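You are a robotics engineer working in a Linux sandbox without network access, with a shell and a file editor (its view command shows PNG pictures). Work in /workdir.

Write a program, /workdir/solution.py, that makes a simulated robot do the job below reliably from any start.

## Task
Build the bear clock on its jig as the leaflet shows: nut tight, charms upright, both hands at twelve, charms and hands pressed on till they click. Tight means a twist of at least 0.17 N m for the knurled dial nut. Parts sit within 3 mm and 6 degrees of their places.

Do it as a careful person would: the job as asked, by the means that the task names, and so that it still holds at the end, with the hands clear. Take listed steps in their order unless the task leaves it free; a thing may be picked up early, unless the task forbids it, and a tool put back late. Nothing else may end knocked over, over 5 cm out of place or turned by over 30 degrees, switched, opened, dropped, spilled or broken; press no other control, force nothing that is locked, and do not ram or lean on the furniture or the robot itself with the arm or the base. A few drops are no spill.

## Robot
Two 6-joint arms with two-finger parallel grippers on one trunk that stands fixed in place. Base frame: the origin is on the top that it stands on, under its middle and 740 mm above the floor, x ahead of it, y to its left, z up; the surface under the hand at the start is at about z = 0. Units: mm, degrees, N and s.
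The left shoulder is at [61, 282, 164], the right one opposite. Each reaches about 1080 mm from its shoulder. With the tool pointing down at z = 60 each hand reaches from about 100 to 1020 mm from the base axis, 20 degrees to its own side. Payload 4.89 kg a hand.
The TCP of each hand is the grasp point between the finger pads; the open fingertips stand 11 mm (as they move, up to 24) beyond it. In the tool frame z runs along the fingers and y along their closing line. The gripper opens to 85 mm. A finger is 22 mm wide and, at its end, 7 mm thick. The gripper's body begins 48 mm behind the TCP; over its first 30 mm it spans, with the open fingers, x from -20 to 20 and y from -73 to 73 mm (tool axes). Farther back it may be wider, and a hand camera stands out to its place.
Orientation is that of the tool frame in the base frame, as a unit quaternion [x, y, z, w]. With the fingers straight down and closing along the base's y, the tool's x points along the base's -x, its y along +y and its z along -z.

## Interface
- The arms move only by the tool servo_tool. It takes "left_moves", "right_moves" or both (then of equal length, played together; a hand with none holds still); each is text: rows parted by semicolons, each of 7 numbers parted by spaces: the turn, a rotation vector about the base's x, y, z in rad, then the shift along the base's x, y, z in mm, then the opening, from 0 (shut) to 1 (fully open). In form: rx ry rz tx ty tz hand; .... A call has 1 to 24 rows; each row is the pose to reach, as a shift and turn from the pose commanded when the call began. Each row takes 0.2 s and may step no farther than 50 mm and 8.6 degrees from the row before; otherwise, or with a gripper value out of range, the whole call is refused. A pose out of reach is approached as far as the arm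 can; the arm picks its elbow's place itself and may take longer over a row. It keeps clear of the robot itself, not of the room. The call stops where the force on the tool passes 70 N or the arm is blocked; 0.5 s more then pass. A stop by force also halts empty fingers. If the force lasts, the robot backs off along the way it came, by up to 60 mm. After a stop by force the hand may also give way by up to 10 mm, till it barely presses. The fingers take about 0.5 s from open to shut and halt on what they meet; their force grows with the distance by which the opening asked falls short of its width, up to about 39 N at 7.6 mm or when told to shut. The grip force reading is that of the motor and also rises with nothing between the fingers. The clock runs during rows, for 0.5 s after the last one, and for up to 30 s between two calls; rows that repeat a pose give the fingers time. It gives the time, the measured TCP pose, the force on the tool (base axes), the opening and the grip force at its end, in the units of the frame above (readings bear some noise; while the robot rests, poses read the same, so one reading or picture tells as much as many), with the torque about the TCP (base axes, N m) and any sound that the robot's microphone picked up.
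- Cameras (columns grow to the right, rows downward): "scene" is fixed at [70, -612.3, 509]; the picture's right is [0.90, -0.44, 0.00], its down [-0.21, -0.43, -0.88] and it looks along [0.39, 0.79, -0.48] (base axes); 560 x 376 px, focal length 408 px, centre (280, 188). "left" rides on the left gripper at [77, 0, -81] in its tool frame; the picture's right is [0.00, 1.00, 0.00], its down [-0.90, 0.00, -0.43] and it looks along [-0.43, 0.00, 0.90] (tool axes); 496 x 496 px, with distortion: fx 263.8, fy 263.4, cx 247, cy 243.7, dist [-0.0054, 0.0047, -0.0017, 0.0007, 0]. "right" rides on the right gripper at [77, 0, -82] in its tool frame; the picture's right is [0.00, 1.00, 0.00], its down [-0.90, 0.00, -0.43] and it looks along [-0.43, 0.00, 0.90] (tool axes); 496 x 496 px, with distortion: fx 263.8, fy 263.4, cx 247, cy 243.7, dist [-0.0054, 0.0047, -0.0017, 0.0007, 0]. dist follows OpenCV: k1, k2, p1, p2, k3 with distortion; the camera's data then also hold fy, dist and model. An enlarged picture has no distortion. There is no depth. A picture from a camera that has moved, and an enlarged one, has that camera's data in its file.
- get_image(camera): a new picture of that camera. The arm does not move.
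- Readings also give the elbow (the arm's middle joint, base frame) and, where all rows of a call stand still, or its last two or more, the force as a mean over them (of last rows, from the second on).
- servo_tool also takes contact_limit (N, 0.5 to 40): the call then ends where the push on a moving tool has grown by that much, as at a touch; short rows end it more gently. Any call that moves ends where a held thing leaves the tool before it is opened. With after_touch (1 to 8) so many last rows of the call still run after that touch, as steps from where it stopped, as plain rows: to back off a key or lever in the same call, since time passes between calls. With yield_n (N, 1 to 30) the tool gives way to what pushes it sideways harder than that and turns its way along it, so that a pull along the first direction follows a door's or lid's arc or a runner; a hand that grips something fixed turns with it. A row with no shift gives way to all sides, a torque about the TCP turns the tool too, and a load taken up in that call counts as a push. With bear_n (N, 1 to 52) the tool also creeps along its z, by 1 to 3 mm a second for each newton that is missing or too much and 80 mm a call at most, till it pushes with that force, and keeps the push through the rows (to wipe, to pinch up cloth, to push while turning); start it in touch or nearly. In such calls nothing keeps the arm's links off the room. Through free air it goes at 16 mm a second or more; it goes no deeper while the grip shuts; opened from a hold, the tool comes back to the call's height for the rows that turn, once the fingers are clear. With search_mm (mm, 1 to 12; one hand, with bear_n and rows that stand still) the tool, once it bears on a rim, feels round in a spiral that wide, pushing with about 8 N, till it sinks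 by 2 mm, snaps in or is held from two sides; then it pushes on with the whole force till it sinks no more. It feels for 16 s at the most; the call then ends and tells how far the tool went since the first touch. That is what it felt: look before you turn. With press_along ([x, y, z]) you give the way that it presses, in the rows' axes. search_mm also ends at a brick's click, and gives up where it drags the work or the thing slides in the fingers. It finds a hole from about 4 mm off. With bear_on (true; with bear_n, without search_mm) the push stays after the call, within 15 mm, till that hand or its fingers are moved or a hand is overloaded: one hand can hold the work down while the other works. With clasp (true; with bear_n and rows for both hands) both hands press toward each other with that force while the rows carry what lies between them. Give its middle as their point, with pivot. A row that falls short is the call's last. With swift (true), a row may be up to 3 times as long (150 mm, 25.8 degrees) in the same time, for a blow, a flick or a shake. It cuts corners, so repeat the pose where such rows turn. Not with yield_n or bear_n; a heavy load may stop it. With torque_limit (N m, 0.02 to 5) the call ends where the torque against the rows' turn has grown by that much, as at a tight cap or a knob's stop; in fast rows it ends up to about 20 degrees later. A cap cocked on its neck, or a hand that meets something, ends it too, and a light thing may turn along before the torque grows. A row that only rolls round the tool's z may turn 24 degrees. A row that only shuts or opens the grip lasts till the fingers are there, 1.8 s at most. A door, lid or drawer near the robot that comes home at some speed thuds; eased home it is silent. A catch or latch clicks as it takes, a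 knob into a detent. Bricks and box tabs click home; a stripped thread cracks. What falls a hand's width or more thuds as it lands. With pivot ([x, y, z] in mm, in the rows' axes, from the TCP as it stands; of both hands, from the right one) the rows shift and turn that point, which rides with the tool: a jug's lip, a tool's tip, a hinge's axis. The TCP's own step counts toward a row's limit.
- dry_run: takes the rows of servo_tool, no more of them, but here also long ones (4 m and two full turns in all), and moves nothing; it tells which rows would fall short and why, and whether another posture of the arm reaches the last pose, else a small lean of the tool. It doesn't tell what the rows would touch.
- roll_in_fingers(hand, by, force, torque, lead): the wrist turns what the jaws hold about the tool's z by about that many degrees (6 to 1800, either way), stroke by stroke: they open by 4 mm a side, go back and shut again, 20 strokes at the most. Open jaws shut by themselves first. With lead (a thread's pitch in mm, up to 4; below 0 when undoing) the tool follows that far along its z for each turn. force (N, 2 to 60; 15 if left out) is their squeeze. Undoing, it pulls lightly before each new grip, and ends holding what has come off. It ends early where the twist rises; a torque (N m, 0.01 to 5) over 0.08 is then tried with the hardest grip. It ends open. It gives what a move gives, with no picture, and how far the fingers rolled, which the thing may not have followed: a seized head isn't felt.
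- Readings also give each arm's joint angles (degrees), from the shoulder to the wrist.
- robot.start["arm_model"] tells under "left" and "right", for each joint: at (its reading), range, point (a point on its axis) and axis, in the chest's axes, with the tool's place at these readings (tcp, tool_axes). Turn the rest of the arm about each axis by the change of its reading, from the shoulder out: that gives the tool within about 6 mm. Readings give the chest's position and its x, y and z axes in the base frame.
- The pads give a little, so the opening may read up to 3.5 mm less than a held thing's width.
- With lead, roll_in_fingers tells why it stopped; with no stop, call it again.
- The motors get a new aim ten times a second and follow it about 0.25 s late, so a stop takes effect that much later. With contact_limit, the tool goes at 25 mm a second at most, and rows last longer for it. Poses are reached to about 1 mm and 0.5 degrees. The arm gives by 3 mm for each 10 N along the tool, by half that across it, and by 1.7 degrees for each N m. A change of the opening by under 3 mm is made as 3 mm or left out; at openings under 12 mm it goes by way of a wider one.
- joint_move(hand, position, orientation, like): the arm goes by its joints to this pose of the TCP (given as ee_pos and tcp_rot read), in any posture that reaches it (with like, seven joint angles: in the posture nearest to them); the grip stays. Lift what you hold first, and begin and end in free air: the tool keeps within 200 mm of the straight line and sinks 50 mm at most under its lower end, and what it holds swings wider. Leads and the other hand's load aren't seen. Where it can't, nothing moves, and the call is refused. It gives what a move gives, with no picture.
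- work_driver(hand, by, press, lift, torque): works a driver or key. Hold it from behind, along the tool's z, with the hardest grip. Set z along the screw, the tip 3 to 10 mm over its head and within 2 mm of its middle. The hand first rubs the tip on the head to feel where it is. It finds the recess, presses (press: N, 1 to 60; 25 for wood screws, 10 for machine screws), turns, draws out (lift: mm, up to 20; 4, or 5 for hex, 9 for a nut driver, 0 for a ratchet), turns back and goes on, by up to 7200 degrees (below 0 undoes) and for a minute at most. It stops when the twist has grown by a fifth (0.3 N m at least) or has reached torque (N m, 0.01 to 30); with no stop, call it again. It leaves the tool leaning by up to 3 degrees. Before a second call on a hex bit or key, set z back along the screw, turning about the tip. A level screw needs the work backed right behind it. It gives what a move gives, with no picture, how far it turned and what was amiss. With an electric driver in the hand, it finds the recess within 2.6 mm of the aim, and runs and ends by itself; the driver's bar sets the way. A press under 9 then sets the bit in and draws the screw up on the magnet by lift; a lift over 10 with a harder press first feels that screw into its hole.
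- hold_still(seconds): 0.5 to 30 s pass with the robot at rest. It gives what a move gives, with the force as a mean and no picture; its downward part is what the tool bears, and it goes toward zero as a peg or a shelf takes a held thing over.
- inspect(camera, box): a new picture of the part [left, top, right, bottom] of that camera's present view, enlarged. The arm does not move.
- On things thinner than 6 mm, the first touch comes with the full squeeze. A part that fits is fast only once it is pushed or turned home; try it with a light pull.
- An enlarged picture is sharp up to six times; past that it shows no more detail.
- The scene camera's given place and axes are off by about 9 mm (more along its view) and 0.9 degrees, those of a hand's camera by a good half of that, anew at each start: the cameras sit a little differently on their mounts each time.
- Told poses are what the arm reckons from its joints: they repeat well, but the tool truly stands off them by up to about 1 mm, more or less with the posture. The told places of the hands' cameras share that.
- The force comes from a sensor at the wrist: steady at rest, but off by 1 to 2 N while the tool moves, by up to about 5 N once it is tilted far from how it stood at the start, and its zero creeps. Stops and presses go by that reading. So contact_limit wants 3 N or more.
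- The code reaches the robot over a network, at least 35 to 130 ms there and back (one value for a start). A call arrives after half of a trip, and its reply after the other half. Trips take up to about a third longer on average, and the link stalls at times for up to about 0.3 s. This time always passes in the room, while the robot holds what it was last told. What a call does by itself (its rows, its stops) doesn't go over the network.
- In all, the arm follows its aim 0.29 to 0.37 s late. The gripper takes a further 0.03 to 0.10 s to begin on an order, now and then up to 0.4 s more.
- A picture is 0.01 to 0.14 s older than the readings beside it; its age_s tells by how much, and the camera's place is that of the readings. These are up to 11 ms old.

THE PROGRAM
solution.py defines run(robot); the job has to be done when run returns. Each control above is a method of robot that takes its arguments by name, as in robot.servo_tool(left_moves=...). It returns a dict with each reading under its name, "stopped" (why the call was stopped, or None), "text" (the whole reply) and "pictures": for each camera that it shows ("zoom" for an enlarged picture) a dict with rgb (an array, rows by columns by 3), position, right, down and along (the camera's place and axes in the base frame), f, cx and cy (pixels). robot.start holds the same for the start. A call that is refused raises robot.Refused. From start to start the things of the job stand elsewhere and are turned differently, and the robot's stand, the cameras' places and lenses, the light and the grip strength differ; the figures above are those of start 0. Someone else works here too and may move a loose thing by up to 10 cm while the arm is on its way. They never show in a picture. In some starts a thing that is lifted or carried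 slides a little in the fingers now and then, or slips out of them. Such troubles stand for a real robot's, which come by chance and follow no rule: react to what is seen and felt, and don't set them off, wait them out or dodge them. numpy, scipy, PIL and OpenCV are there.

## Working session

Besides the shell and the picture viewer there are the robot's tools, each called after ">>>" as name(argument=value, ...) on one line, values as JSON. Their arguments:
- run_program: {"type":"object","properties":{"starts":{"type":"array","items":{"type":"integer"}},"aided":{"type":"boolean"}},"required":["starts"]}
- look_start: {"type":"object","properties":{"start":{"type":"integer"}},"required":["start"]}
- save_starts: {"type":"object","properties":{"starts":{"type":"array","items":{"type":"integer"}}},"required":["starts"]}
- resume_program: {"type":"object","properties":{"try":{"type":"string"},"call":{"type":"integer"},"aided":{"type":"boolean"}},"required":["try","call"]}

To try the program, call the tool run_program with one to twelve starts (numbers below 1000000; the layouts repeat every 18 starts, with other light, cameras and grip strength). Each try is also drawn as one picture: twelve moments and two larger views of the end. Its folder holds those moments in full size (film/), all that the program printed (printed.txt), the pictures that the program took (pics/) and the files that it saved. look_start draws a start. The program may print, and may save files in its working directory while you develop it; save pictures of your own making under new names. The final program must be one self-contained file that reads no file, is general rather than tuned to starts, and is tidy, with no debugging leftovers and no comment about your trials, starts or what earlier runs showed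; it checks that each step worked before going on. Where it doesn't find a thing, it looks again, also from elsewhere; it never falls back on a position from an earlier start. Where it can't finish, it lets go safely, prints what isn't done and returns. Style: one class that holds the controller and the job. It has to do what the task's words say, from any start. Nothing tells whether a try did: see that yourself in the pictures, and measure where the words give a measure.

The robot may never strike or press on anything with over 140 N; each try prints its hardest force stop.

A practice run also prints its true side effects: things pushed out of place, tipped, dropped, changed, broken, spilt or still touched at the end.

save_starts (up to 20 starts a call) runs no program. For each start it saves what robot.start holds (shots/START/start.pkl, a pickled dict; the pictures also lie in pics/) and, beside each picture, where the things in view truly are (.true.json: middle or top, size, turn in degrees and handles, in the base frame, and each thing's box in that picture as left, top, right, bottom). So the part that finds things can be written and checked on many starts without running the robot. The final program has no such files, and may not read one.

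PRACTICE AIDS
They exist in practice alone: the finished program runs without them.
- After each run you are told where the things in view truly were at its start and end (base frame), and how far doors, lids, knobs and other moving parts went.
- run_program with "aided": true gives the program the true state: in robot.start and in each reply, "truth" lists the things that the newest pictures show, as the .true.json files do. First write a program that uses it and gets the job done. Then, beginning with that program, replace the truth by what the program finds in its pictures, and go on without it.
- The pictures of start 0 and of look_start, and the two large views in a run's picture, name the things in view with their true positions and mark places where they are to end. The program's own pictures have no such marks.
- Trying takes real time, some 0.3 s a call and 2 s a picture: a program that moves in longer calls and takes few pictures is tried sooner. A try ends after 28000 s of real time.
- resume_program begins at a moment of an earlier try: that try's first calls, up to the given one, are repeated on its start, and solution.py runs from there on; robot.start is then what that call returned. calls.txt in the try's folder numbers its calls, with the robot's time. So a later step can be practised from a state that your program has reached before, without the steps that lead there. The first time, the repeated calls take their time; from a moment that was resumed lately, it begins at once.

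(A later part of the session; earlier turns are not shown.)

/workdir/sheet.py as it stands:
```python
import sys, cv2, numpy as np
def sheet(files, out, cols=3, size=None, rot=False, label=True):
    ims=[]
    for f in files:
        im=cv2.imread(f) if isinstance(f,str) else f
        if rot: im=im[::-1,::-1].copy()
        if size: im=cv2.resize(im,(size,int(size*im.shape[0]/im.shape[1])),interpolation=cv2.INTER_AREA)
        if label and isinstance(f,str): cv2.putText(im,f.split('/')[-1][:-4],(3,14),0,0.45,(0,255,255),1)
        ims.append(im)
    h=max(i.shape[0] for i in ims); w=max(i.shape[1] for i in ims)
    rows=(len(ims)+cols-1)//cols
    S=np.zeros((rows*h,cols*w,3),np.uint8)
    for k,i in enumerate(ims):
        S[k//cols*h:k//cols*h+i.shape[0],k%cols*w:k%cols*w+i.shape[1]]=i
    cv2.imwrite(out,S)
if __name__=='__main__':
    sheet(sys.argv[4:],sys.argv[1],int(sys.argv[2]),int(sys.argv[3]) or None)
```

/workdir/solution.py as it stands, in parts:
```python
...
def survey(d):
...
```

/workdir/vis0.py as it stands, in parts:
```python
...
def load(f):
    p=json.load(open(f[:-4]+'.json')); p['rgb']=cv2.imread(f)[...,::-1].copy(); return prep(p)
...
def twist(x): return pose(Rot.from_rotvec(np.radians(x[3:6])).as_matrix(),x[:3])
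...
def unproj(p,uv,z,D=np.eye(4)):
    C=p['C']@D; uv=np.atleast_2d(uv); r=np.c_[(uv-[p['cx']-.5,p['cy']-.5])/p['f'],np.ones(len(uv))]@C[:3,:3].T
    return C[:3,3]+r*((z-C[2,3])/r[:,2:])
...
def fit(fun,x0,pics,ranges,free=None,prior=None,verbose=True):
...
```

>>> run_program(starts=[12,3,6,8,9])

```text
start 12: the program ran to its end; ended at 106 s after 70 calls; force stops 0; side effects: none; picture: runs/007_start12/film.png
truly, at the start (base frame, mm): clock movement middle [488.0, 357.0, 27.0], turned -62.0 degrees; bear dial middle [313.0, 624.0, 65.0], turned -59.0 degrees; knurled dial nut middle [519.0, 176.0, 5.0], turned -1.0 degrees; pegged bear middle [84.0, 201.0, 9.0], turned 77.0 degrees; pegged bear middle [230.0, 113.0, 16.0], turned -85.0 degrees; pegged bear middle [191.0, 10.0, 10.0], turned 103.0 degrees; pegged bear middle [230.0, -77.0, 9.0], turned -86.0 degrees; pegged heart middle [398.0, 92.0, 9.0], turned -59.0 degrees; pegged heart middle [442.0, 274.0, 9.0], turned 52.0 degrees; pegged heart middle [242.0, 227.0, 9.0], turned -68.0 degrees; pegged heart middle [53.0, 92.0, 9.0], turned -176.0 degrees; pegged star middle [116.0, 264.0, 9.0], turned 85.0 degrees; pegged star middle [490.0, 76.0, 9.0], turned -35.0 degrees; pegged star middle [445.0, 160.0, 9.0], turned 175.0 degrees; pegged star middle [165.0, 73.0, 9.0], turned -142.0 degrees; hour hand middle [424.0, 28.0, 5.0], turned -89.0 degrees
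truly, at the end (base frame, mm): clock movement middle [488.0, 357.0, 27.0], turned -62.0 degrees; bear dial middle [313.0, 624.0, 65.0], turned -59.0 degrees; knurled dial nut middle [519.0, 176.0, 5.0], turned -1.0 degrees; pegged bear middle [84.0, 201.0, 9.0], turned 77.0 degrees; pegged bear middle [230.0, 113.0, 16.0], turned -85.0 degrees; pegged bear middle [191.0, 10.0, 10.0], turned 103.0 degrees; pegged bear middle [230.0, -77.0, 9.0], turned -86.0 degrees; pegged heart middle [398.0, 92.0, 9.0], turned -59.0 degrees; pegged heart middle [442.0, 274.0, 9.0], turned 52.0 degrees; pegged heart middle [242.0, 227.0, 9.0], turned -68.0 degrees; pegged heart middle [53.0, 92.0, 9.0], turned -176.0 degrees; pegged star middle [116.0, 264.0, 9.0], turned 85.0 degrees; pegged star middle [490.0, 76.0, 9.0], turned -35.0 degrees; pegged star middle [445.0, 160.0, 9.0], turned 175.0 degrees; pegged star middle [165.0, 73.0, 9.0], turned -142.0 degrees; hour hand middle [424.0, 28.0, 5.0], turned -89.0 degrees
DRY [330. 420.  90.] ['stopped', 'text', 'every row is in reach', 'pictures'] every row is in reach 0.6
DRY [290. 420.  90.] ['stopped', 'text', 'every row is in reach', 'pictures'] every row is in reach 0.2
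DRY [260. 420.  90.] ['stopped', 'text', 'left hand would fall short', 'pictures'] left hand would fall short: row 2 (row 2: the arm would meet the robot's body; short by 171.0 mm and 0.0 degrees; another posture of the arm reaches the last pose) 0.3
DRY [230. 420.  90.] ['stopped', 'text', 'left hand would fall short', 'pictures'] left hand would fall short: row 1, 2 (row 1: the arm would meet the robot's body; short by 24.0 mm and 0.0 degrees; no clear posture reaches the last pose from here; it does with the tool turned by [0.0, 15.0, 0.0] degrees about the base axes) 0.5
[  44.26468738  -11.11111009  108.5802193    85.46816644   73.88144016
 -127.44071278]
[ 13.22043851 -65.14504579 139.10726714  70.06319688  60.23103571
 -97.81625282]
[ -12.06259852  -35.6065594   135.38604688   61.51724612   64.23192567
 -151.13603719]
DRY [130.   0.  30.] ['stopped', 'text', 'every row is in reach', 'pictures'] every row is in reach 0.5
DRY [100.   0.  30.] ['stopped', 'text', 'every row is in reach', 'pictures'] every row is in reach 0.2
DRY [60.  0. 30.] ['stopped', 'text', 'right hand would fall short', 'pictures'] right hand would fall short: row 2 (row 2: the arm would meet the robot's body; short by 45.0 mm and 0.0 degrees; no clear posture reaches the last pose from here; it does with the tool turned by [-9.0, 12.0, 0.0] degrees about the base axes) 0.3
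DRY [ 60. 100.  30.] ['stopped', 'text', 'every row is in reach', 'pictures'] every row is in reach 0.2
DRY [   0. -100.   30.] ['stopped', 'text', 'right hand would fall short', 'pictures'] right hand would fall short: row 2 (row 2: the arm would meet the robot's body; short by 32.0 mm and 0.0 degrees; no clear posture reaches the last pose from here) 0.3

start 3: the program ran to its end; ended at 25 s after 26 calls; force stops 1, the hardest at 70 N; side effects: none; picture: runs/007_start3/film.png
truly, at the start (base frame, mm): clock movement middle [582.0, -278.0, 27.0], turned 148.0 degrees; bear dial middle [496.0, 447.0, 5.0], turned 141.0 degrees; knurled dial nut middle [433.0, -30.0, 5.0], turned -98.0 degrees; pegged bear middle [96.0, 96.0, 9.0], turned -20.0 degrees; pegged bear middle [233.0, -104.0, 16.0], turned -84.0 degrees; pegged bear middle [235.0, -160.0, 16.0], turned -95.0 degrees; pegged bear middle [240.0, -253.0, 10.0], turned -4.0 degrees; pegged heart middle [93.0, -37.0, 9.0], turned -152.0 degrees; pegged heart middle [426.0, 148.0, 8.0], turned 31.0 degrees; pegged heart middle [500.0, 217.0, 9.0], turned -42.0 degrees; pegged heart middle [322.0, -259.0, 9.0], turned -142.0 degrees; pegged star middle [469.0, 50.0, 9.0], turned -84.0 degrees; pegged star middle [555.0, -68.0, 9.0], turned -32.0 degrees; pegged star middle [127.0, -124.0, 9.0], turned 130.0 degrees; pegged star middle [265.0, -6.0, 8.0], turned 36.0 degrees; hour hand middle [490.0, -53.0, 5.0], turned 38.0 degrees
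truly, at the end (base frame, mm): clock movement middle [582.0, -278.0, 27.0], turned 148.0 degrees; bear dial middle [496.0, 447.0, 5.0], turned 141.0 degrees; knurled dial nut middle [433.0, -30.0, 5.0], turned -98.0 degrees; pegged bear middle [96.0, 96.0, 9.0], turned -20.0 degrees; pegged bear middle [233.0, -104.0, 16.0], turned -84.0 degrees; pegged bear middle [235.0, -160.0, 16.0], turned -95.0 degrees; pegged bear middle [240.0, -253.0, 10.0], turned -4.0 degrees; pegged heart middle [93.0, -37.0, 9.0], turned -152.0 degrees; pegged heart middle [426.0, 148.0, 8.0], turned 31.0 degrees; pegged heart middle [500.0, 217.0, 9.0], turned -42.0 degrees; pegged star middle [469.0, 50.0, 9.0], turned -84.0 degrees; pegged star middle [555.0, -68.0, 9.0], turned -32.0 degrees; pegged star middle [127.0, -124.0, 9.0], turned 130.0 degrees; pegged star middle [265.0, -6.0, 8.0], turned 36.0 degrees; hour hand middle [490.0, -53.0, 5.0], turned 38.0 degrees; minute hand middle [618.0, -121.0, 6.0], turned -22.0 degrees
.6 p [494.4, 682.0, 345.2] F [0.4, 0.1, 0.2] M [-0.01, 0.09, -0.01] w 0.0 g 28.2 dt 4.3 stopped in row 14 (left hand): the arm was blocked (forearm on something outside); the commanded pose is now the measured one ["left joints allow a turn about the tool's z of: [170.0, -180.0]", 'the left forearm leant on something, up to 62 N', 'hardest press of base, trunk or arm so far: 37 N', 'stops so far: 1', 'stopped in row 14 (left hand): the arm was blocked (forearm on something outside); the commanded pose is now the measured one']
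[-58.27450874 -21.77279394 105.19721659  68.43091786  89.55347298
   1.66673032]
 t 8.7 p [315.7, 574.3, 343.5] F [0.7, 0.3, -0.1] M [-0.03, 0.11, -0.02] w 0.0 g 28.5 dt 2.5 None ["left joints allow a turn about the tool's z of: [170.0, -170.0]", 'hardest press of base, trunk or arm so far: 37 N', 'stops so far: 1']
[  6.74621262 -25.58065338 108.81403984  74.12599306 101.96944226
 -52.29702401]
 t 12.9 p [314.8, 305.3, 344.4] F [0.2, 0.3, -1.2] M [-0.02, 0.1, 0.02] w 0.0 g 28.6 dt 4.8 None ["left joints allow a turn about the tool's z of: [120.0, -220.0]", 'hardest press of base, trunk or arm so far: 37 N', 'stops so far: 1']
stopped stopped in row 15 (left hand): the force on the tool passed its limit at 70 N (the readings are from after the stop); the commanded pose is now the measured one
[ 33.32479206  -7.81113193  95.48240032  74.20640737  96.67239715
 -25.88667341]
 t 19.3 p [315.3, -125.9, 343.5] F [0.4, -0.6, 0.1] M [0.08, 0.03, -0.03] w 0.0 g 27.7 dt 3.3 None ["right joints allow a turn about the tool's z of: [200.0, -150.0]", 'hardest press of base, trunk or arm so far: 37 N', 'stops so far: 2, the hardest at 70 N']
[ 58.72802726  27.78545195  53.40624855  68.29229681  97.72122284
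 -30.39780964]
 t 21.8 p [311.3, 142.5, 350.9] F [0.4, -1.0, -0.1] M [0.12, 0.05, -0.02] w 0.0 g 29.0 dt 2.7 None ['right hand out of reach, approached as far as the arm can: row 8 (row 8: the arm would meet the other arm; short by 31.0 mm and 3.0 degrees)', "right joints allow a turn about the tool's z of: [200.0, -140.0]", 'hardest press of base, trunk or arm so far: 37 N', 'stops so far: 2, the hardest at 70 N']
[ 53.58358117   3.10173075  92.19407402  96.47294709  85.14019953
 -76.3664648 ]
 t 24.2 p [243.5, 89.0, 312.8] F [0.1, -0.1, 0.2] M [0.03, 0.02, 0.02] w 0.0 g 27.9 dt 2.4 None ["right joints allow a turn about the tool's z of: [250.0, -90.0]", 'hardest press of base, trunk or arm so far: 37 N', 'stops so far: 2, the hardest at 70 N']

start 6: the program ran to its end; ended at 26 s after 26 calls; force stops 0; side effects: none; picture: runs/007_start6/film.png
truly, at the start (base frame, mm): clock movement middle [449.0, 711.0, 27.0], turned -132.0 degrees; bear dial middle [320.0, 1053.0, 65.0], turned -80.0 degrees; knurled dial nut middle [425.0, 622.0, 5.0], turned -57.0 degrees; pegged bear middle [156.0, 676.0, 9.0], turned 30.0 degrees; pegged bear middle [89.0, 581.0, 9.0], turned -19.0 degrees; pegged bear middle [141.0, 509.0, 10.0], turned -149.0 degrees; pegged bear middle [193.0, 404.0, 9.0], turned -73.0 degrees; pegged heart middle [534.0, 485.0, 9.0], turned -2.0 degrees; pegged heart middle [414.0, 525.0, 9.0], turned 158.0 degrees; pegged heart middle [481.0, 439.0, 9.0], turned 150.0 degrees; pegged heart middle [281.0, 337.0, 9.0], turned -79.0 degrees; pegged star middle [432.0, 834.0, 9.0], turned -108.0 degrees; pegged star middle [429.0, 341.0, 9.0], turned -53.0 degrees; pegged star middle [354.0, 561.0, 9.0], turned -65.0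 degrees; pegged star middle [368.0, 656.0, 9.0], turned 94.0 degrees; hour hand middle [507.0, 527.0, 5.0], turned -77.0 degrees
truly, at the end (base frame, mm): clock movement middle [449.0, 711.0, 27.0], turned -132.0 degrees; bear dial middle [320.0, 1053.0, 65.0], turned -80.0 degrees; knurled dial nut middle [425.0, 622.0, 5.0], turned -57.0 degrees; pegged bear middle [156.0, 676.0, 9.0], turned 30.0 degrees; pegged bear middle [89.0, 581.0, 9.0], turned -19.0 degrees; pegged bear middle [141.0, 509.0, 10.0], turned -149.0 degrees; pegged bear middle [193.0, 404.0, 9.0], turned -73.0 degrees; pegged heart middle [534.0, 485.0, 9.0], turned -2.0 degrees; pegged heart middle [414.0, 525.0, 9.0], turned 158.0 degrees; pegged heart middle [481.0, 439.0, 9.0], turned 150.0 degrees; pegged heart middle [281.0, 337.0, 9.0], turned -79.0 degrees; pegged star middle [432.0, 834.0, 9.0], turned -108.0 degrees; pegged star middle [429.0, 341.0, 9.0], turned -53.0 degrees; pegged star middle [354.0, 561.0, 9.0], turned -65.0 degrees; pegged star middle [368.0, 656.0, 9.0], turned 94.0 degrees; hour hand middle [507.0, 527.0, 5.0], turned -77.0 degrees
[-73.86975805  10.88568649  75.96686358  72.27100113  93.55708512
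 -13.41452324]
 t 5.8 p [315.8, 874.7, 343.6] F [-0.2, 0.3, -0.7] M [-0.05, 0.0, 0.0] w 0.0 g 31.8 dt 3.3 None ["left joints allow a turn about the tool's z of: [160.0, -180.0]"]
[-58.27450874 -21.77279394 105.19721659  68.43091786  89.55347298
   1.66673032]
 t 8.7 p [314.6, 574.2, 344.4] F [0.2, 1.2, -0.4] M [-0.15, 0.05, 0.02] w 0.0 g 31.7 dt 3.2 None ["left joints allow a turn about the tool's z of: [170.0, -170.0]"]
[  6.74621262 -25.58065338 108.81403984  74.12599306 101.96944226
 -52.29702401]
 t 13.1 p [315.7, 305.8, 343.8] F [0.1, 1.2, -1.2] M [-0.12, 0.05, 0.01] w 0.0 g 32.0 dt 4.7 None ["left joints allow a turn about the tool's z of: [120.0, -220.0]"]
[ 33.32479206  -7.81113193  95.48240032  74.20640737  96.67239715
 -25.88667341]
 t 20.1 p [315.1, -126.0, 344.0] F [0.5, 0.2, 0.7] M [-0.05, 0.02, 0.0] w 0.0 g 31.4 dt 3.5 None ["right joints allow a turn about the tool's z of: [200.0, -150.0]"]
[ 58.72802726  27.78545195  53.40624855  68.29229681  97.72122284
 -30.39780964]
 t 22.8 p [306.8, 155.5, 347.3] F [0.7, -0.1, -0.3] M [-0.02, 0.1, -0.02] w 0.0 g 31.6 dt 2.9 None ['right hand out of reach, approached as far as the arm can: row 8 (row 8: the arm would meet the other arm; short by 17.0 mm and 2.0 degrees)', "right joints allow a turn about the tool's z of: [200.0, -140.0]"]
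[ 53.58358117   3.10173075  92.19407402  96.47294709  85.14019953
 -76.3664648 ]
 t 25.4 p [242.6, 88.7, 313.8] F [-0.1, 0.2, 0.3] M [-0.03, 0.01, -0.01] w 0.0 g 31.5 dt 3.5 None ["right joints allow a turn about the tool's z of: [250.0, -90.0]"]

start 8: the program ran to its end; ended at 26 s after 26 calls; force stops 0; side effects: none; picture: runs/007_start8/film.png
truly, at the start (base frame, mm): clock movement middle [450.0, 169.0, 27.0], turned -87.0 degrees; bear dial middle [277.0, 615.0, 46.0], turned -83.0 degrees; knurled dial nut middle [476.0, 82.0, 5.0], turned -106.0 degrees; pegged bear middle [170.0, 197.0, 9.0], turned -14.0 degrees; pegged bear middle [113.0, 176.0, 9.0], turned 142.0 degrees; pegged bear middle [97.0, 103.0, 9.0], turned 42.0 degrees; pegged bear middle [153.0, -24.0, 9.0], turned -13.0 degrees; pegged heart middle [302.0, 237.0, 8.0], turned 37.0 degrees; pegged heart middle [435.0, 329.0, 9.0], turned 2.0 degrees; pegged heart middle [86.0, -42.0, 9.0], turned -85.0 degrees; pegged heart middle [421.0, 78.0, 9.0], turned -19.0 degrees; pegged star middle [540.0, 139.0, 9.0], turned 94.0 degrees; pegged star middle [537.0, 33.0, 9.0], turned 122.0 degrees; pegged star middle [500.0, 312.0, 9.0], turned -151.0 degrees; pegged star middle [359.0, 217.0, 9.0], turned 47.0 degrees; hour hand middle [451.0, 23.0, 5.0], turned -79.0 degrees
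truly, at the end (base frame, mm): clock movement middle [450.0, 169.0, 27.0], turned -87.0 degrees; bear dial middle [277.0, 615.0, 46.0], turned -83.0 degrees; knurled dial nut middle [476.0, 82.0, 5.0], turned -106.0 degrees; pegged bear middle [170.0, 197.0, 9.0], turned -14.0 degrees; pegged bear middle [113.0, 176.0, 9.0], turned 142.0 degrees; pegged bear middle [97.0, 103.0, 9.0], turned 42.0 degrees; pegged bear middle [153.0, -24.0, 9.0], turned -13.0 degrees; pegged heart middle [302.0, 237.0, 8.0], turned 37.0 degrees; pegged heart middle [435.0, 329.0, 9.0], turned 2.0 degrees; pegged heart middle [86.0, -42.0, 9.0], turned -85.0 degrees; pegged heart middle [421.0, 78.0, 9.0], turned -19.0 degrees; pegged star middle [540.0, 139.0, 9.0], turned 94.0 degrees; pegged star middle [537.0, 33.0, 9.0], turned 122.0 degrees; pegged star middle [500.0, 312.0, 9.0], turned -151.0 degrees; pegged star middle [359.0, 217.0, 9.0], turned 47.0 degrees; hour hand middle [451.0, 23.0, 5.0], turned -79.0 degrees
[-73.86975805  10.88568649  75.96686358  72.27100113  93.55708512
 -13.41452324]
 t 6.1 p [314.6, 874.9, 343.8] F [0.0, -0.7, -0.8] M [0.08, 0.0, 0.02] w 0.0 g 30.2 dt 2.7 None ["left joints allow a turn about the tool's z of: [160.0, -180.0]"]
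[-58.27450874 -21.77279394 105.19721659  68.43091786  89.55347298
   1.66673032]
 t 9.0 p [315.3, 574.0, 344.1] F [0.0, 0.2, 0.5] M [-0.01, -0.01, 0.03] w 0.0 g 30.4 dt 2.9 None ["left joints allow a turn about the tool's z of: [170.0, -170.0]"]
[  6.74621262 -25.58065338 108.81403984  74.12599306 101.96944226
 -52.29702401]
 t 13.5 p [315.3, 306.1, 343.8] F [0.8, 0.5, 0.0] M [-0.06, 0.12, 0.06] w 0.0 g 30.3 dt 5.3 None ["left joints allow a turn about the tool's z of: [120.0, -220.0]"]
[ 33.32479206  -7.81113193  95.48240032  74.20640737  96.67239715
 -25.88667341]
 t 20.5 p [315.6, -125.6, 344.1] F [0.9, -0.7, 0.4] M [0.14, 0.1, -0.03] w 0.0 g 31.4 dt 4.0 None ["right joints allow a turn about the tool's z of: [200.0, -150.0]"]
[ 58.72802726  27.78545195  53.40624855  68.29229681  97.72122284
 -30.39780964]
 t 23.1 p [306.6, 153.4, 347.5] F [2.2, -0.5, -0.4] M [0.07, 0.27, -0.08] w 0.0 g 31.8 dt 3.1 None ['right hand out of reach, approached as far as the arm can: row 8 (row 8: the arm would meet the other arm; short by 20.0 mm and 2.0 degrees)', "right joints allow a turn about the tool's z of: [200.0, -140.0]"]
[ 53.58358117   3.10173075  92.19407402  96.47294709  85.14019953
 -76.3664648 ]
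 t 25.8 p [243.3, 88.5, 313.7] F [0.7, 0.2, -0.5] M [0.0, 0.12, 0.01] w 0.0 g 30.9 dt 3.0 None ["right joints allow a turn about the tool's z of: [250.0, -90.0]"]

start 9: the program ran to its end; ended at 27 s after 26 calls; force stops 0; side effects: none; picture: runs/007_start9/film.png
truly, at the start (base frame, mm): clock movement middle [508.0, 372.0, 27.0], turned -9.0 degrees; bear dial middle [246.0, 606.0, 65.0], turned -78.0 degrees; knurled dial nut middle [409.0, 151.0, 5.0], turned 164.0 degrees; pegged bear middle [230.0, 169.0, 16.0], turned -90.0 degrees; pegged bear middle [97.0, 165.0, 9.0], turned 77.0 degrees; pegged bear middle [147.0, 101.0, 9.0], turned 3.0 degrees; pegged bear middle [89.0, -8.0, 9.0], turned -20.0 degrees; pegged heart middle [601.0, 102.0, 9.0], turned 177.0 degrees; pegged heart middle [272.0, -99.0, 9.0], turned 83.0 degrees; pegged heart middle [509.0, 243.0, 9.0], turned -32.0 degrees; pegged heart middle [512.0, 164.0, 9.0], turned -174.0 degrees; pegged star middle [132.0, -103.0, 9.0], turned -58.0 degrees; pegged star middle [454.0, 281.0, 9.0], turned 132.0 degrees; pegged star middle [506.0, 76.0, 9.0], turned -147.0 degrees; pegged star middle [151.0, 195.0, 9.0], turned -120.0 degrees; hour hand middle [432.0, 92.0, 5.0], turned 57.0 degrees
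truly, at the end (base frame, mm): clock movement middle [508.0, 372.0, 27.0], turned -9.0 degrees; bear dial middle [246.0, 606.0, 65.0], turned -78.0 degrees; knurled dial nut middle [409.0, 151.0, 5.0], turned 164.0 degrees; pegged bear middle [230.0, 169.0, 16.0], turned -90.0 degrees; pegged bear middle [97.0, 165.0, 9.0], turned 77.0 degrees; pegged bear middle [147.0, 101.0, 9.0], turned 3.0 degrees; pegged bear middle [89.0, -8.0, 9.0], turned -20.0 degrees; pegged heart middle [601.0, 102.0, 9.0], turned 177.0 degrees; pegged heart middle [272.0, -99.0, 9.0], turned 83.0 degrees; pegged heart middle [509.0, 243.0, 9.0], turned -32.0 degrees; pegged heart middle [512.0, 164.0, 9.0], turned -174.0 degrees; pegged star middle [132.0, -103.0, 9.0], turned -58.0 degrees; pegged star middle [454.0, 281.0, 9.0], turned 132.0 degrees; pegged star middle [506.0, 76.0, 9.0], turned -147.0 degrees; pegged star middle [151.0, 195.0, 9.0], turned -120.0 degrees; hour hand middle [432.0, 92.0, 5.0], turned 57.0 degrees
[-73.86975805  10.88568649  75.96686358  72.27100113  93.55708512
 -13.41452324]
 t 7.4 p [314.4, 875.3, 343.6] F [0.3, 0.9, 0.4] M [-0.11, 0.08, 0.01] w 0.0 g 32.9 dt 3.2 None ["left joints allow a turn about the tool's z of: [160.0, -180.0]"]
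[-58.27450874 -21.77279394 105.19721659  68.43091786  89.55347298
   1.66673032]
 t 10.1 p [316.0, 574.3, 344.8] F [0.8, 1.2, -0.1] M [-0.17, 0.15, -0.02] w 0.0 g 32.2 dt 2.2 None ["left joints allow a turn about the tool's z of: [170.0, -170.0]"]
[  6.74621262 -25.58065338 108.81403984  74.12599306 101.96944226
 -52.29702401]
 t 14.5 p [315.0, 305.7, 343.4] F [1.9, 0.0, -0.7] M [0.03, 0.27, 0.03] w 0.0 g 32.1 dt 4.6 None ["left joints allow a turn about the tool's z of: [120.0, -220.0]"]
[ 33.32479206  -7.81113193  95.48240032  74.20640737  96.67239715
 -25.88667341]
 t 21.4 p [315.2, -126.2, 343.9] F [0.8, -0.4, -0.6] M [0.03, 0.09, -0.01] w 0.0 g 32.3 dt 3.2 None ["right joints allow a turn about the tool's z of: [200.0, -150.0]"]
[ 58.72802726  27.78545195  53.40624855  68.29229681  97.72122284
 -30.39780964]
 t 23.9 p [307.5, 153.5, 347.5] F [1.2, 0.0, -0.2] M [-0.02, 0.15, -0.02] w 0.0 g 32.6 dt 2.6 None ['right hand out of reach, approached as far as the arm can: row 8 (row 8: the arm would meet the other arm; short by 20.0 mm and 2.0 degrees)', "right joints allow a turn about the tool's z of: [200.0, -140.0]"]
[ 53.58358117   3.10173075  92.19407402  96.47294709  85.14019953
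 -76.3664648 ]
 t 26.4 p [243.5, 89.0, 313.6] F [0.1, -0.3, 0.3] M [0.05, 0.04, -0.01] w 0.0 g 32.5 dt 2.8 None ["right joints allow a turn about the tool's z of: [250.0, -90.0]"]
```

```bash
cd /workdir; ls -ld --time-style=full-iso runs/*/film.png runs/*/shots.pkl | tail -10; grep -v "^ t" runs/*7_start12/printed.txt | cut -c1-500
```

```text
-rw-r--r-- 1 agent agent  1510846 1970-01-01 00:00:00.000000000 +0000 runs/007_start12/film.png
-rw-r--r-- 1 agent agent 21419402 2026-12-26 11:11:41.023815997 +0000 runs/007_start12/shots.pkl
-rw-r--r-- 1 agent agent  1123952 1970-01-01 00:00:00.000000000 +0000 runs/007_start3/film.png
-rw-r--r-- 1 agent agent 13294624 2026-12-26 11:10:43.672590802 +0000 runs/007_start3/shots.pkl
-rw-r--r-- 1 agent agent  1106221 1970-01-01 00:00:00.000000000 +0000 runs/007_start6/film.png
-rw-r--r-- 1 agent agent 13294624 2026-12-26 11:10:16.219812898 +0000 runs/007_start6/shots.pkl
-rw-r--r-- 1 agent agent  1109288 1970-01-01 00:00:00.000000000 +0000 runs/007_start8/film.png
-rw-r--r-- 1 agent agent 13294624 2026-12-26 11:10:11.807812736 +0000 runs/007_start8/shots.pkl
-rw-r--r-- 1 agent agent  1162917 1970-01-01 00:00:00.000000000 +0000 runs/007_start9/film.png
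-rw-r--r-- 1 agent agent 13294624 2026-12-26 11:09:53.819812079 +0000 runs/007_start9/shots.pkl
DRY [330. 420.  90.] ['stopped', 'text', 'every row is in reach', 'pictures'] every row is in reach 0.6
DRY [290. 420.  90.] ['stopped', 'text', 'every row is in reach', 'pictures'] every row is in reach 0.2
DRY [260. 420.  90.] ['stopped', 'text', 'left hand would fall short', 'pictures'] left hand would fall short: row 2 (row 2: the arm would meet the robot's body; short by 171.0 mm and 0.0 degrees; another posture of the arm reaches the last pose) 0.3
DRY [230. 420.  90.] ['stopped', 'text', 'left hand would fall short', 'pictures'] left hand would fall short: row 1, 2 (row 1: the arm would meet the robot's body; short by 24.0 mm and 0.0 degrees; no clear posture reaches the last pose from here; it does with the tool turned by [0.0, 15.0, 0.0] degrees about the base axes) 0.5
[  44.26468738  -11.11111009  108.5802193    85.46816644   73.88144016
 -127.44071278]
[ 13.22043851 -65.14504579 139.10726714  70.06319688  60.23103571
 -97.81625282]
[ -12.06259852  -35.6065594   135.38604688   61.51724612   64.23192567
 -151.13603719]
DRY [130.   0.  30.] ['stopped', 'text', 'every row is in reach', 'pictures'] every row is in reach 0.5
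DRY [100.   0.  30.] ['stopped', 'text', 'every row is in reach', 'pictures'] every row is in reach 0.2
DRY [60.  0. 30.] ['stopped', 'text', 'right hand would fall short', 'pictures'] right hand would fall short: row 2 (row 2: the arm would meet the robot's body; short by 45.0 mm and 0.0 degrees; no clear posture reaches the last pose from here; it does with the tool turned by [-9.0, 12.0, 0.0] degrees about the base axes) 0.3
DRY [ 60. 100.  30.] ['stopped', 'text', 'every row is in reach', 'pictures'] every row is in reach 0.2
DRY [   0. -100.   30.] ['stopped', 'text', 'right hand would fall short', 'pictures'] right hand would fall short: row 2 (row 2: the arm would meet the robot's body; short by 32.0 mm and 0.0 degrees; no clear posture reaches the last pose from here) 0.3
```

View /workdir/runs/007_start3/film.png

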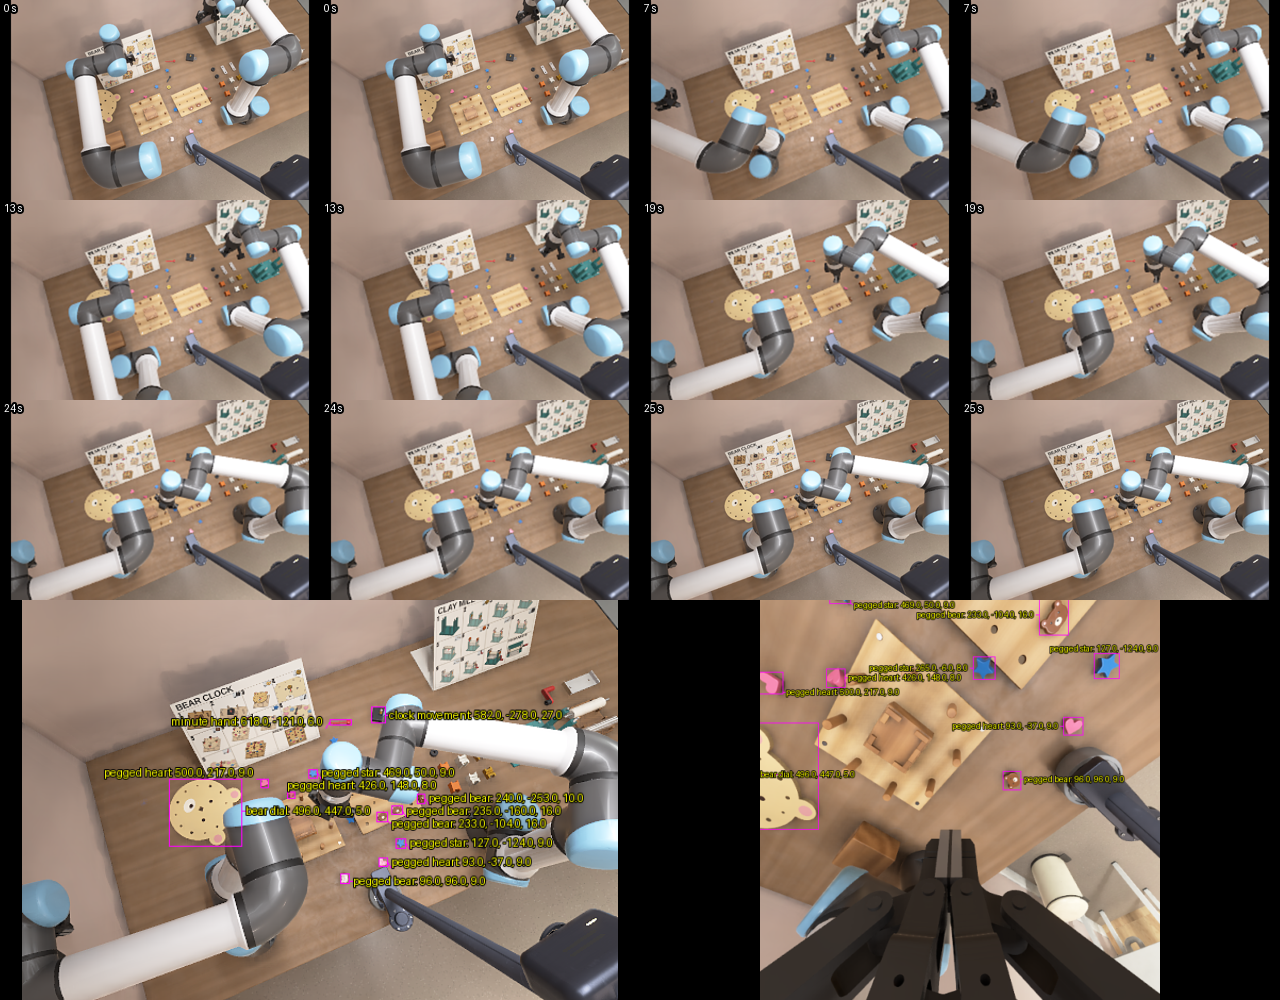

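```bash
cd /workdir; head -4 runs/007_start3/printed.txt | cut -c1-300; python3 - <<'EOF'
import pickle
from sheet import sheet
ims=[]
for s in (3,6):
    S=pickle.load(open(f'runs/007_start{s}/shots.pkl','rb'))
    ims+=[p['rgb'][...,::-1].copy() for p in S[::3]]
sheet(ims,'tmp/a.png',4,450)
EOF
```

```text
[-73.86975805  10.88568649  75.96686358  72.27100113  93.55708512
 -13.41452324]
stopped stopped in row 14 (left hand): the arm was blocked (forearm on something outside); the commanded pose is now the measured one
 t 6.6 p [494.4, 682.0, 345.2] F [0.4, 0.1, 0.2] M [-0.01, 0.09, -0.01] w 0.0 g 28.2 dt 4.3 stopped in row 14 (left hand): the arm was blocked (forearm on something outside); the commanded pose is now the measured one ["left joints allow a turn about the tool's z of: [170.0, -180.0]", 'the left fore
```

View /workdir/tmp/a.png

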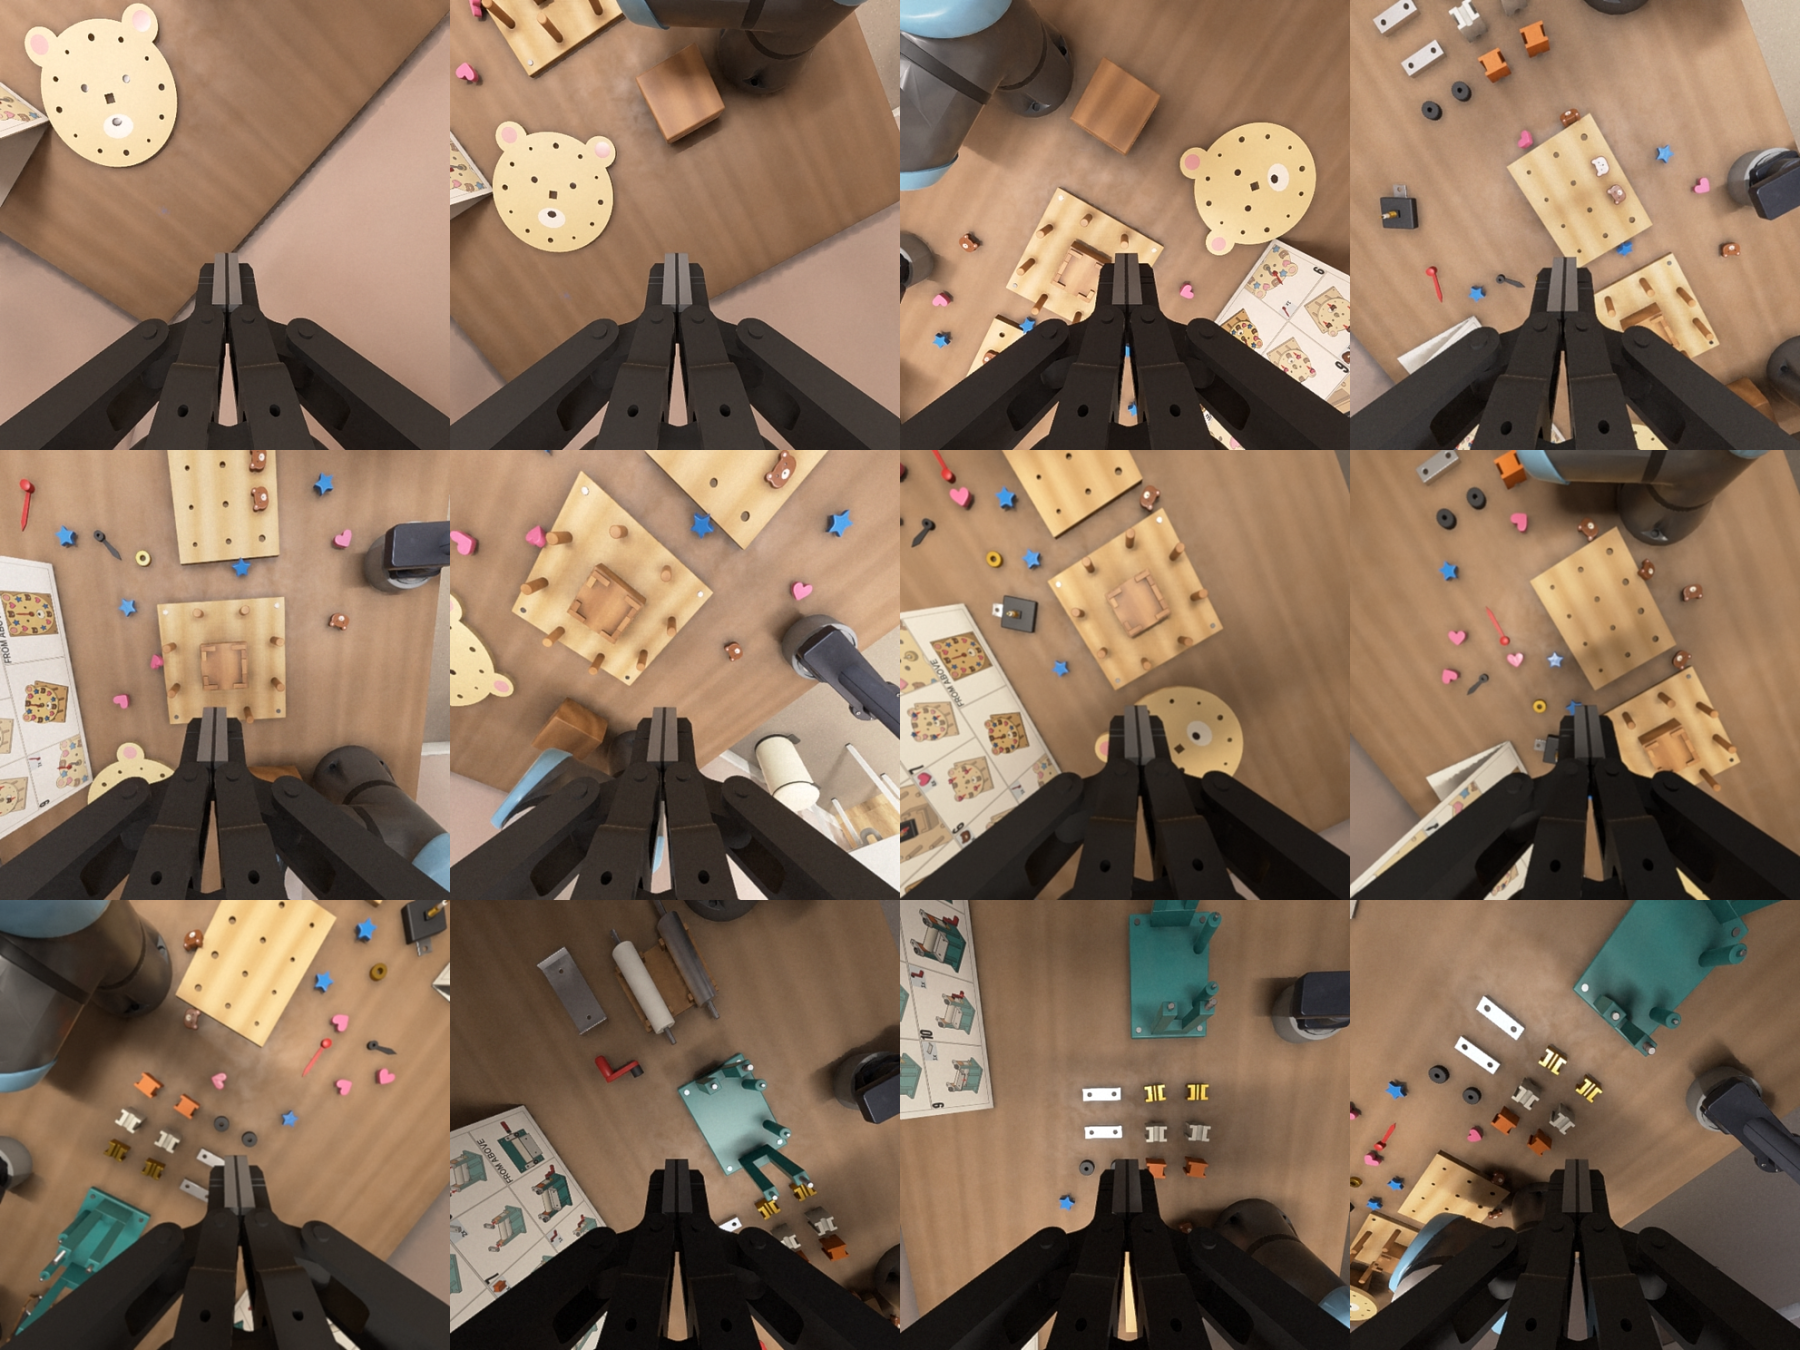

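```bash
cd /workdir
python3 - <<'EOF'
import pickle
from sheet import sheet
S=pickle.load(open('runs/007_start12/shots.pkl','rb'))
print([(i,p['tag']) for i,p in enumerate(S)])
import cv2
ims=[]
for i in (1,2,4,7,8,10,11,13,16,17,19,21,24,25,26,28):
    im=S[i]['rgb'][...,::-1].copy(); cv2.putText(im,str(i),(3,20),0,0.7,(0,255,255),2); ims.append(im)
sheet(ims,'tmp/a.png',4,400)
EOF
```

```text
[(0, 'movement'), (1, 'movement'), (2, 'movement'), (3, 'nut'), (4, 'nut'), (5, 'nut'), (6, 'star'), (7, 'star'), (8, 'star'), (9, 'heart'), (10, 'heart'), (11, 'heart'), (12, 'hour'), (13, 'hour'), (14, 'hour'), (15, 'bear'), (16, 'bear'), (17, 'bear'), (18, 'rack'), (19, 'rack'), (20, 'minute'), (21, 'minute'), (22, 'jig'), (23, 'nest'), (24, 'jig'), (25, 'nest'), (26, 'mast'), (27, 'mast'), (28, 'mast')]
```

View /workdir/tmp/a.png

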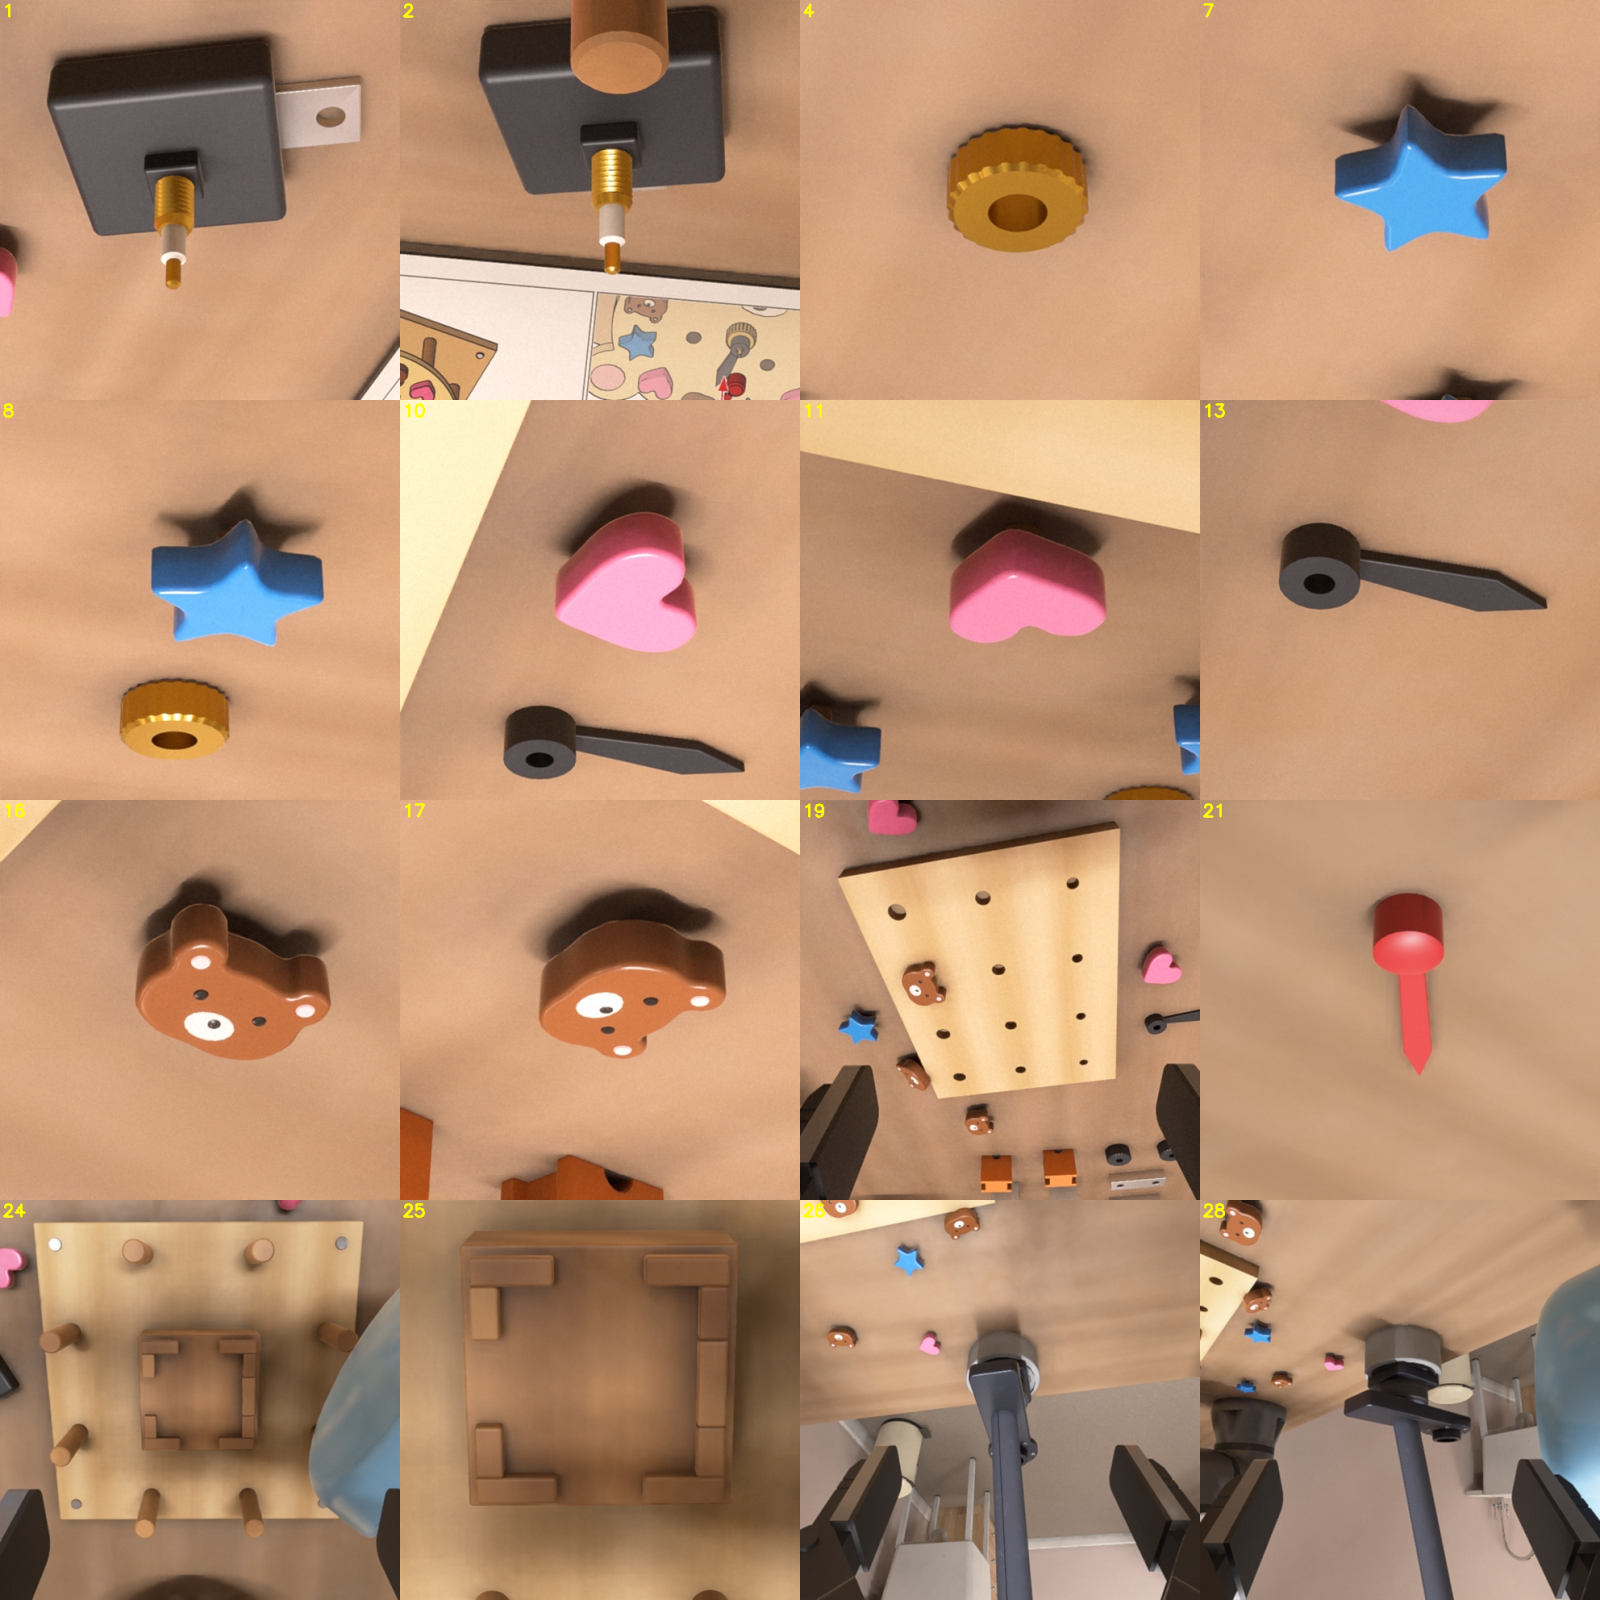

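```bash
cd /workdir; cat > m_jig.py <<'EOF'
from vis0 import *
from sheet import sheet
import pickle
np.set_printoptions(precision=2,suppress=True,linewidth=150)
DL=twist(np.array([-5.52,2.82,-2.94,0.043,0.308,-0.332]))
pics=[load(f'runs/006_start12/pics/{n:03d}_zoom.png') for n in (77,80,84,78,81,85)]+[load(f'runs/005_start12/pics/{n:03d}_zoom.png') for n in (4,8,11)]
def tri(obs):
    A=np.zeros((3,3));b=np.zeros(3)
    for p,uv in obs:
        C=p['C']@DL; r=unproj(p,uv,0,DL)[0]-C[:3,3]; r/=np.linalg.norm(r); M=np.eye(3)-np.outer(r,r); A+=M; b+=M@C[:3,3]
    return np.linalg.solve(A,b)
a=lambda x,y:np.array([x-800,y-800])*496/400
b=lambda x,y:np.array([x,y])*1984/1932
if __name__=='__main__':
  for n,u,v in [('corner',a(830,839),b(104,49)),('corner',a(859,1128),b(106,437)),('screw',a(850,860),b(127,71)),('post',a(928,871),b(231,55)),('post',a(845,958),b(123,165)),('post',a(938,1140),b(232,429)),('block',a(933,951),b(229,168)),('block',a(936,1063),b(230,319))]:
    print(n,tri([(pics[0],u),(pics[6],v)]))
EOF
python3 m_jig.py
```

```text
corner [193.38 246.16  12.1 ]
corner [417.34 249.32   9.89]
screw [207.12 260.23  16.39]
post [213.27 320.56  66.95]
post [266.45 267.49  63.93]
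post [396.86 321.71  59.24]
block [264.98 319.12  42.07]
block [343.73 320.02  46.5 ]
```

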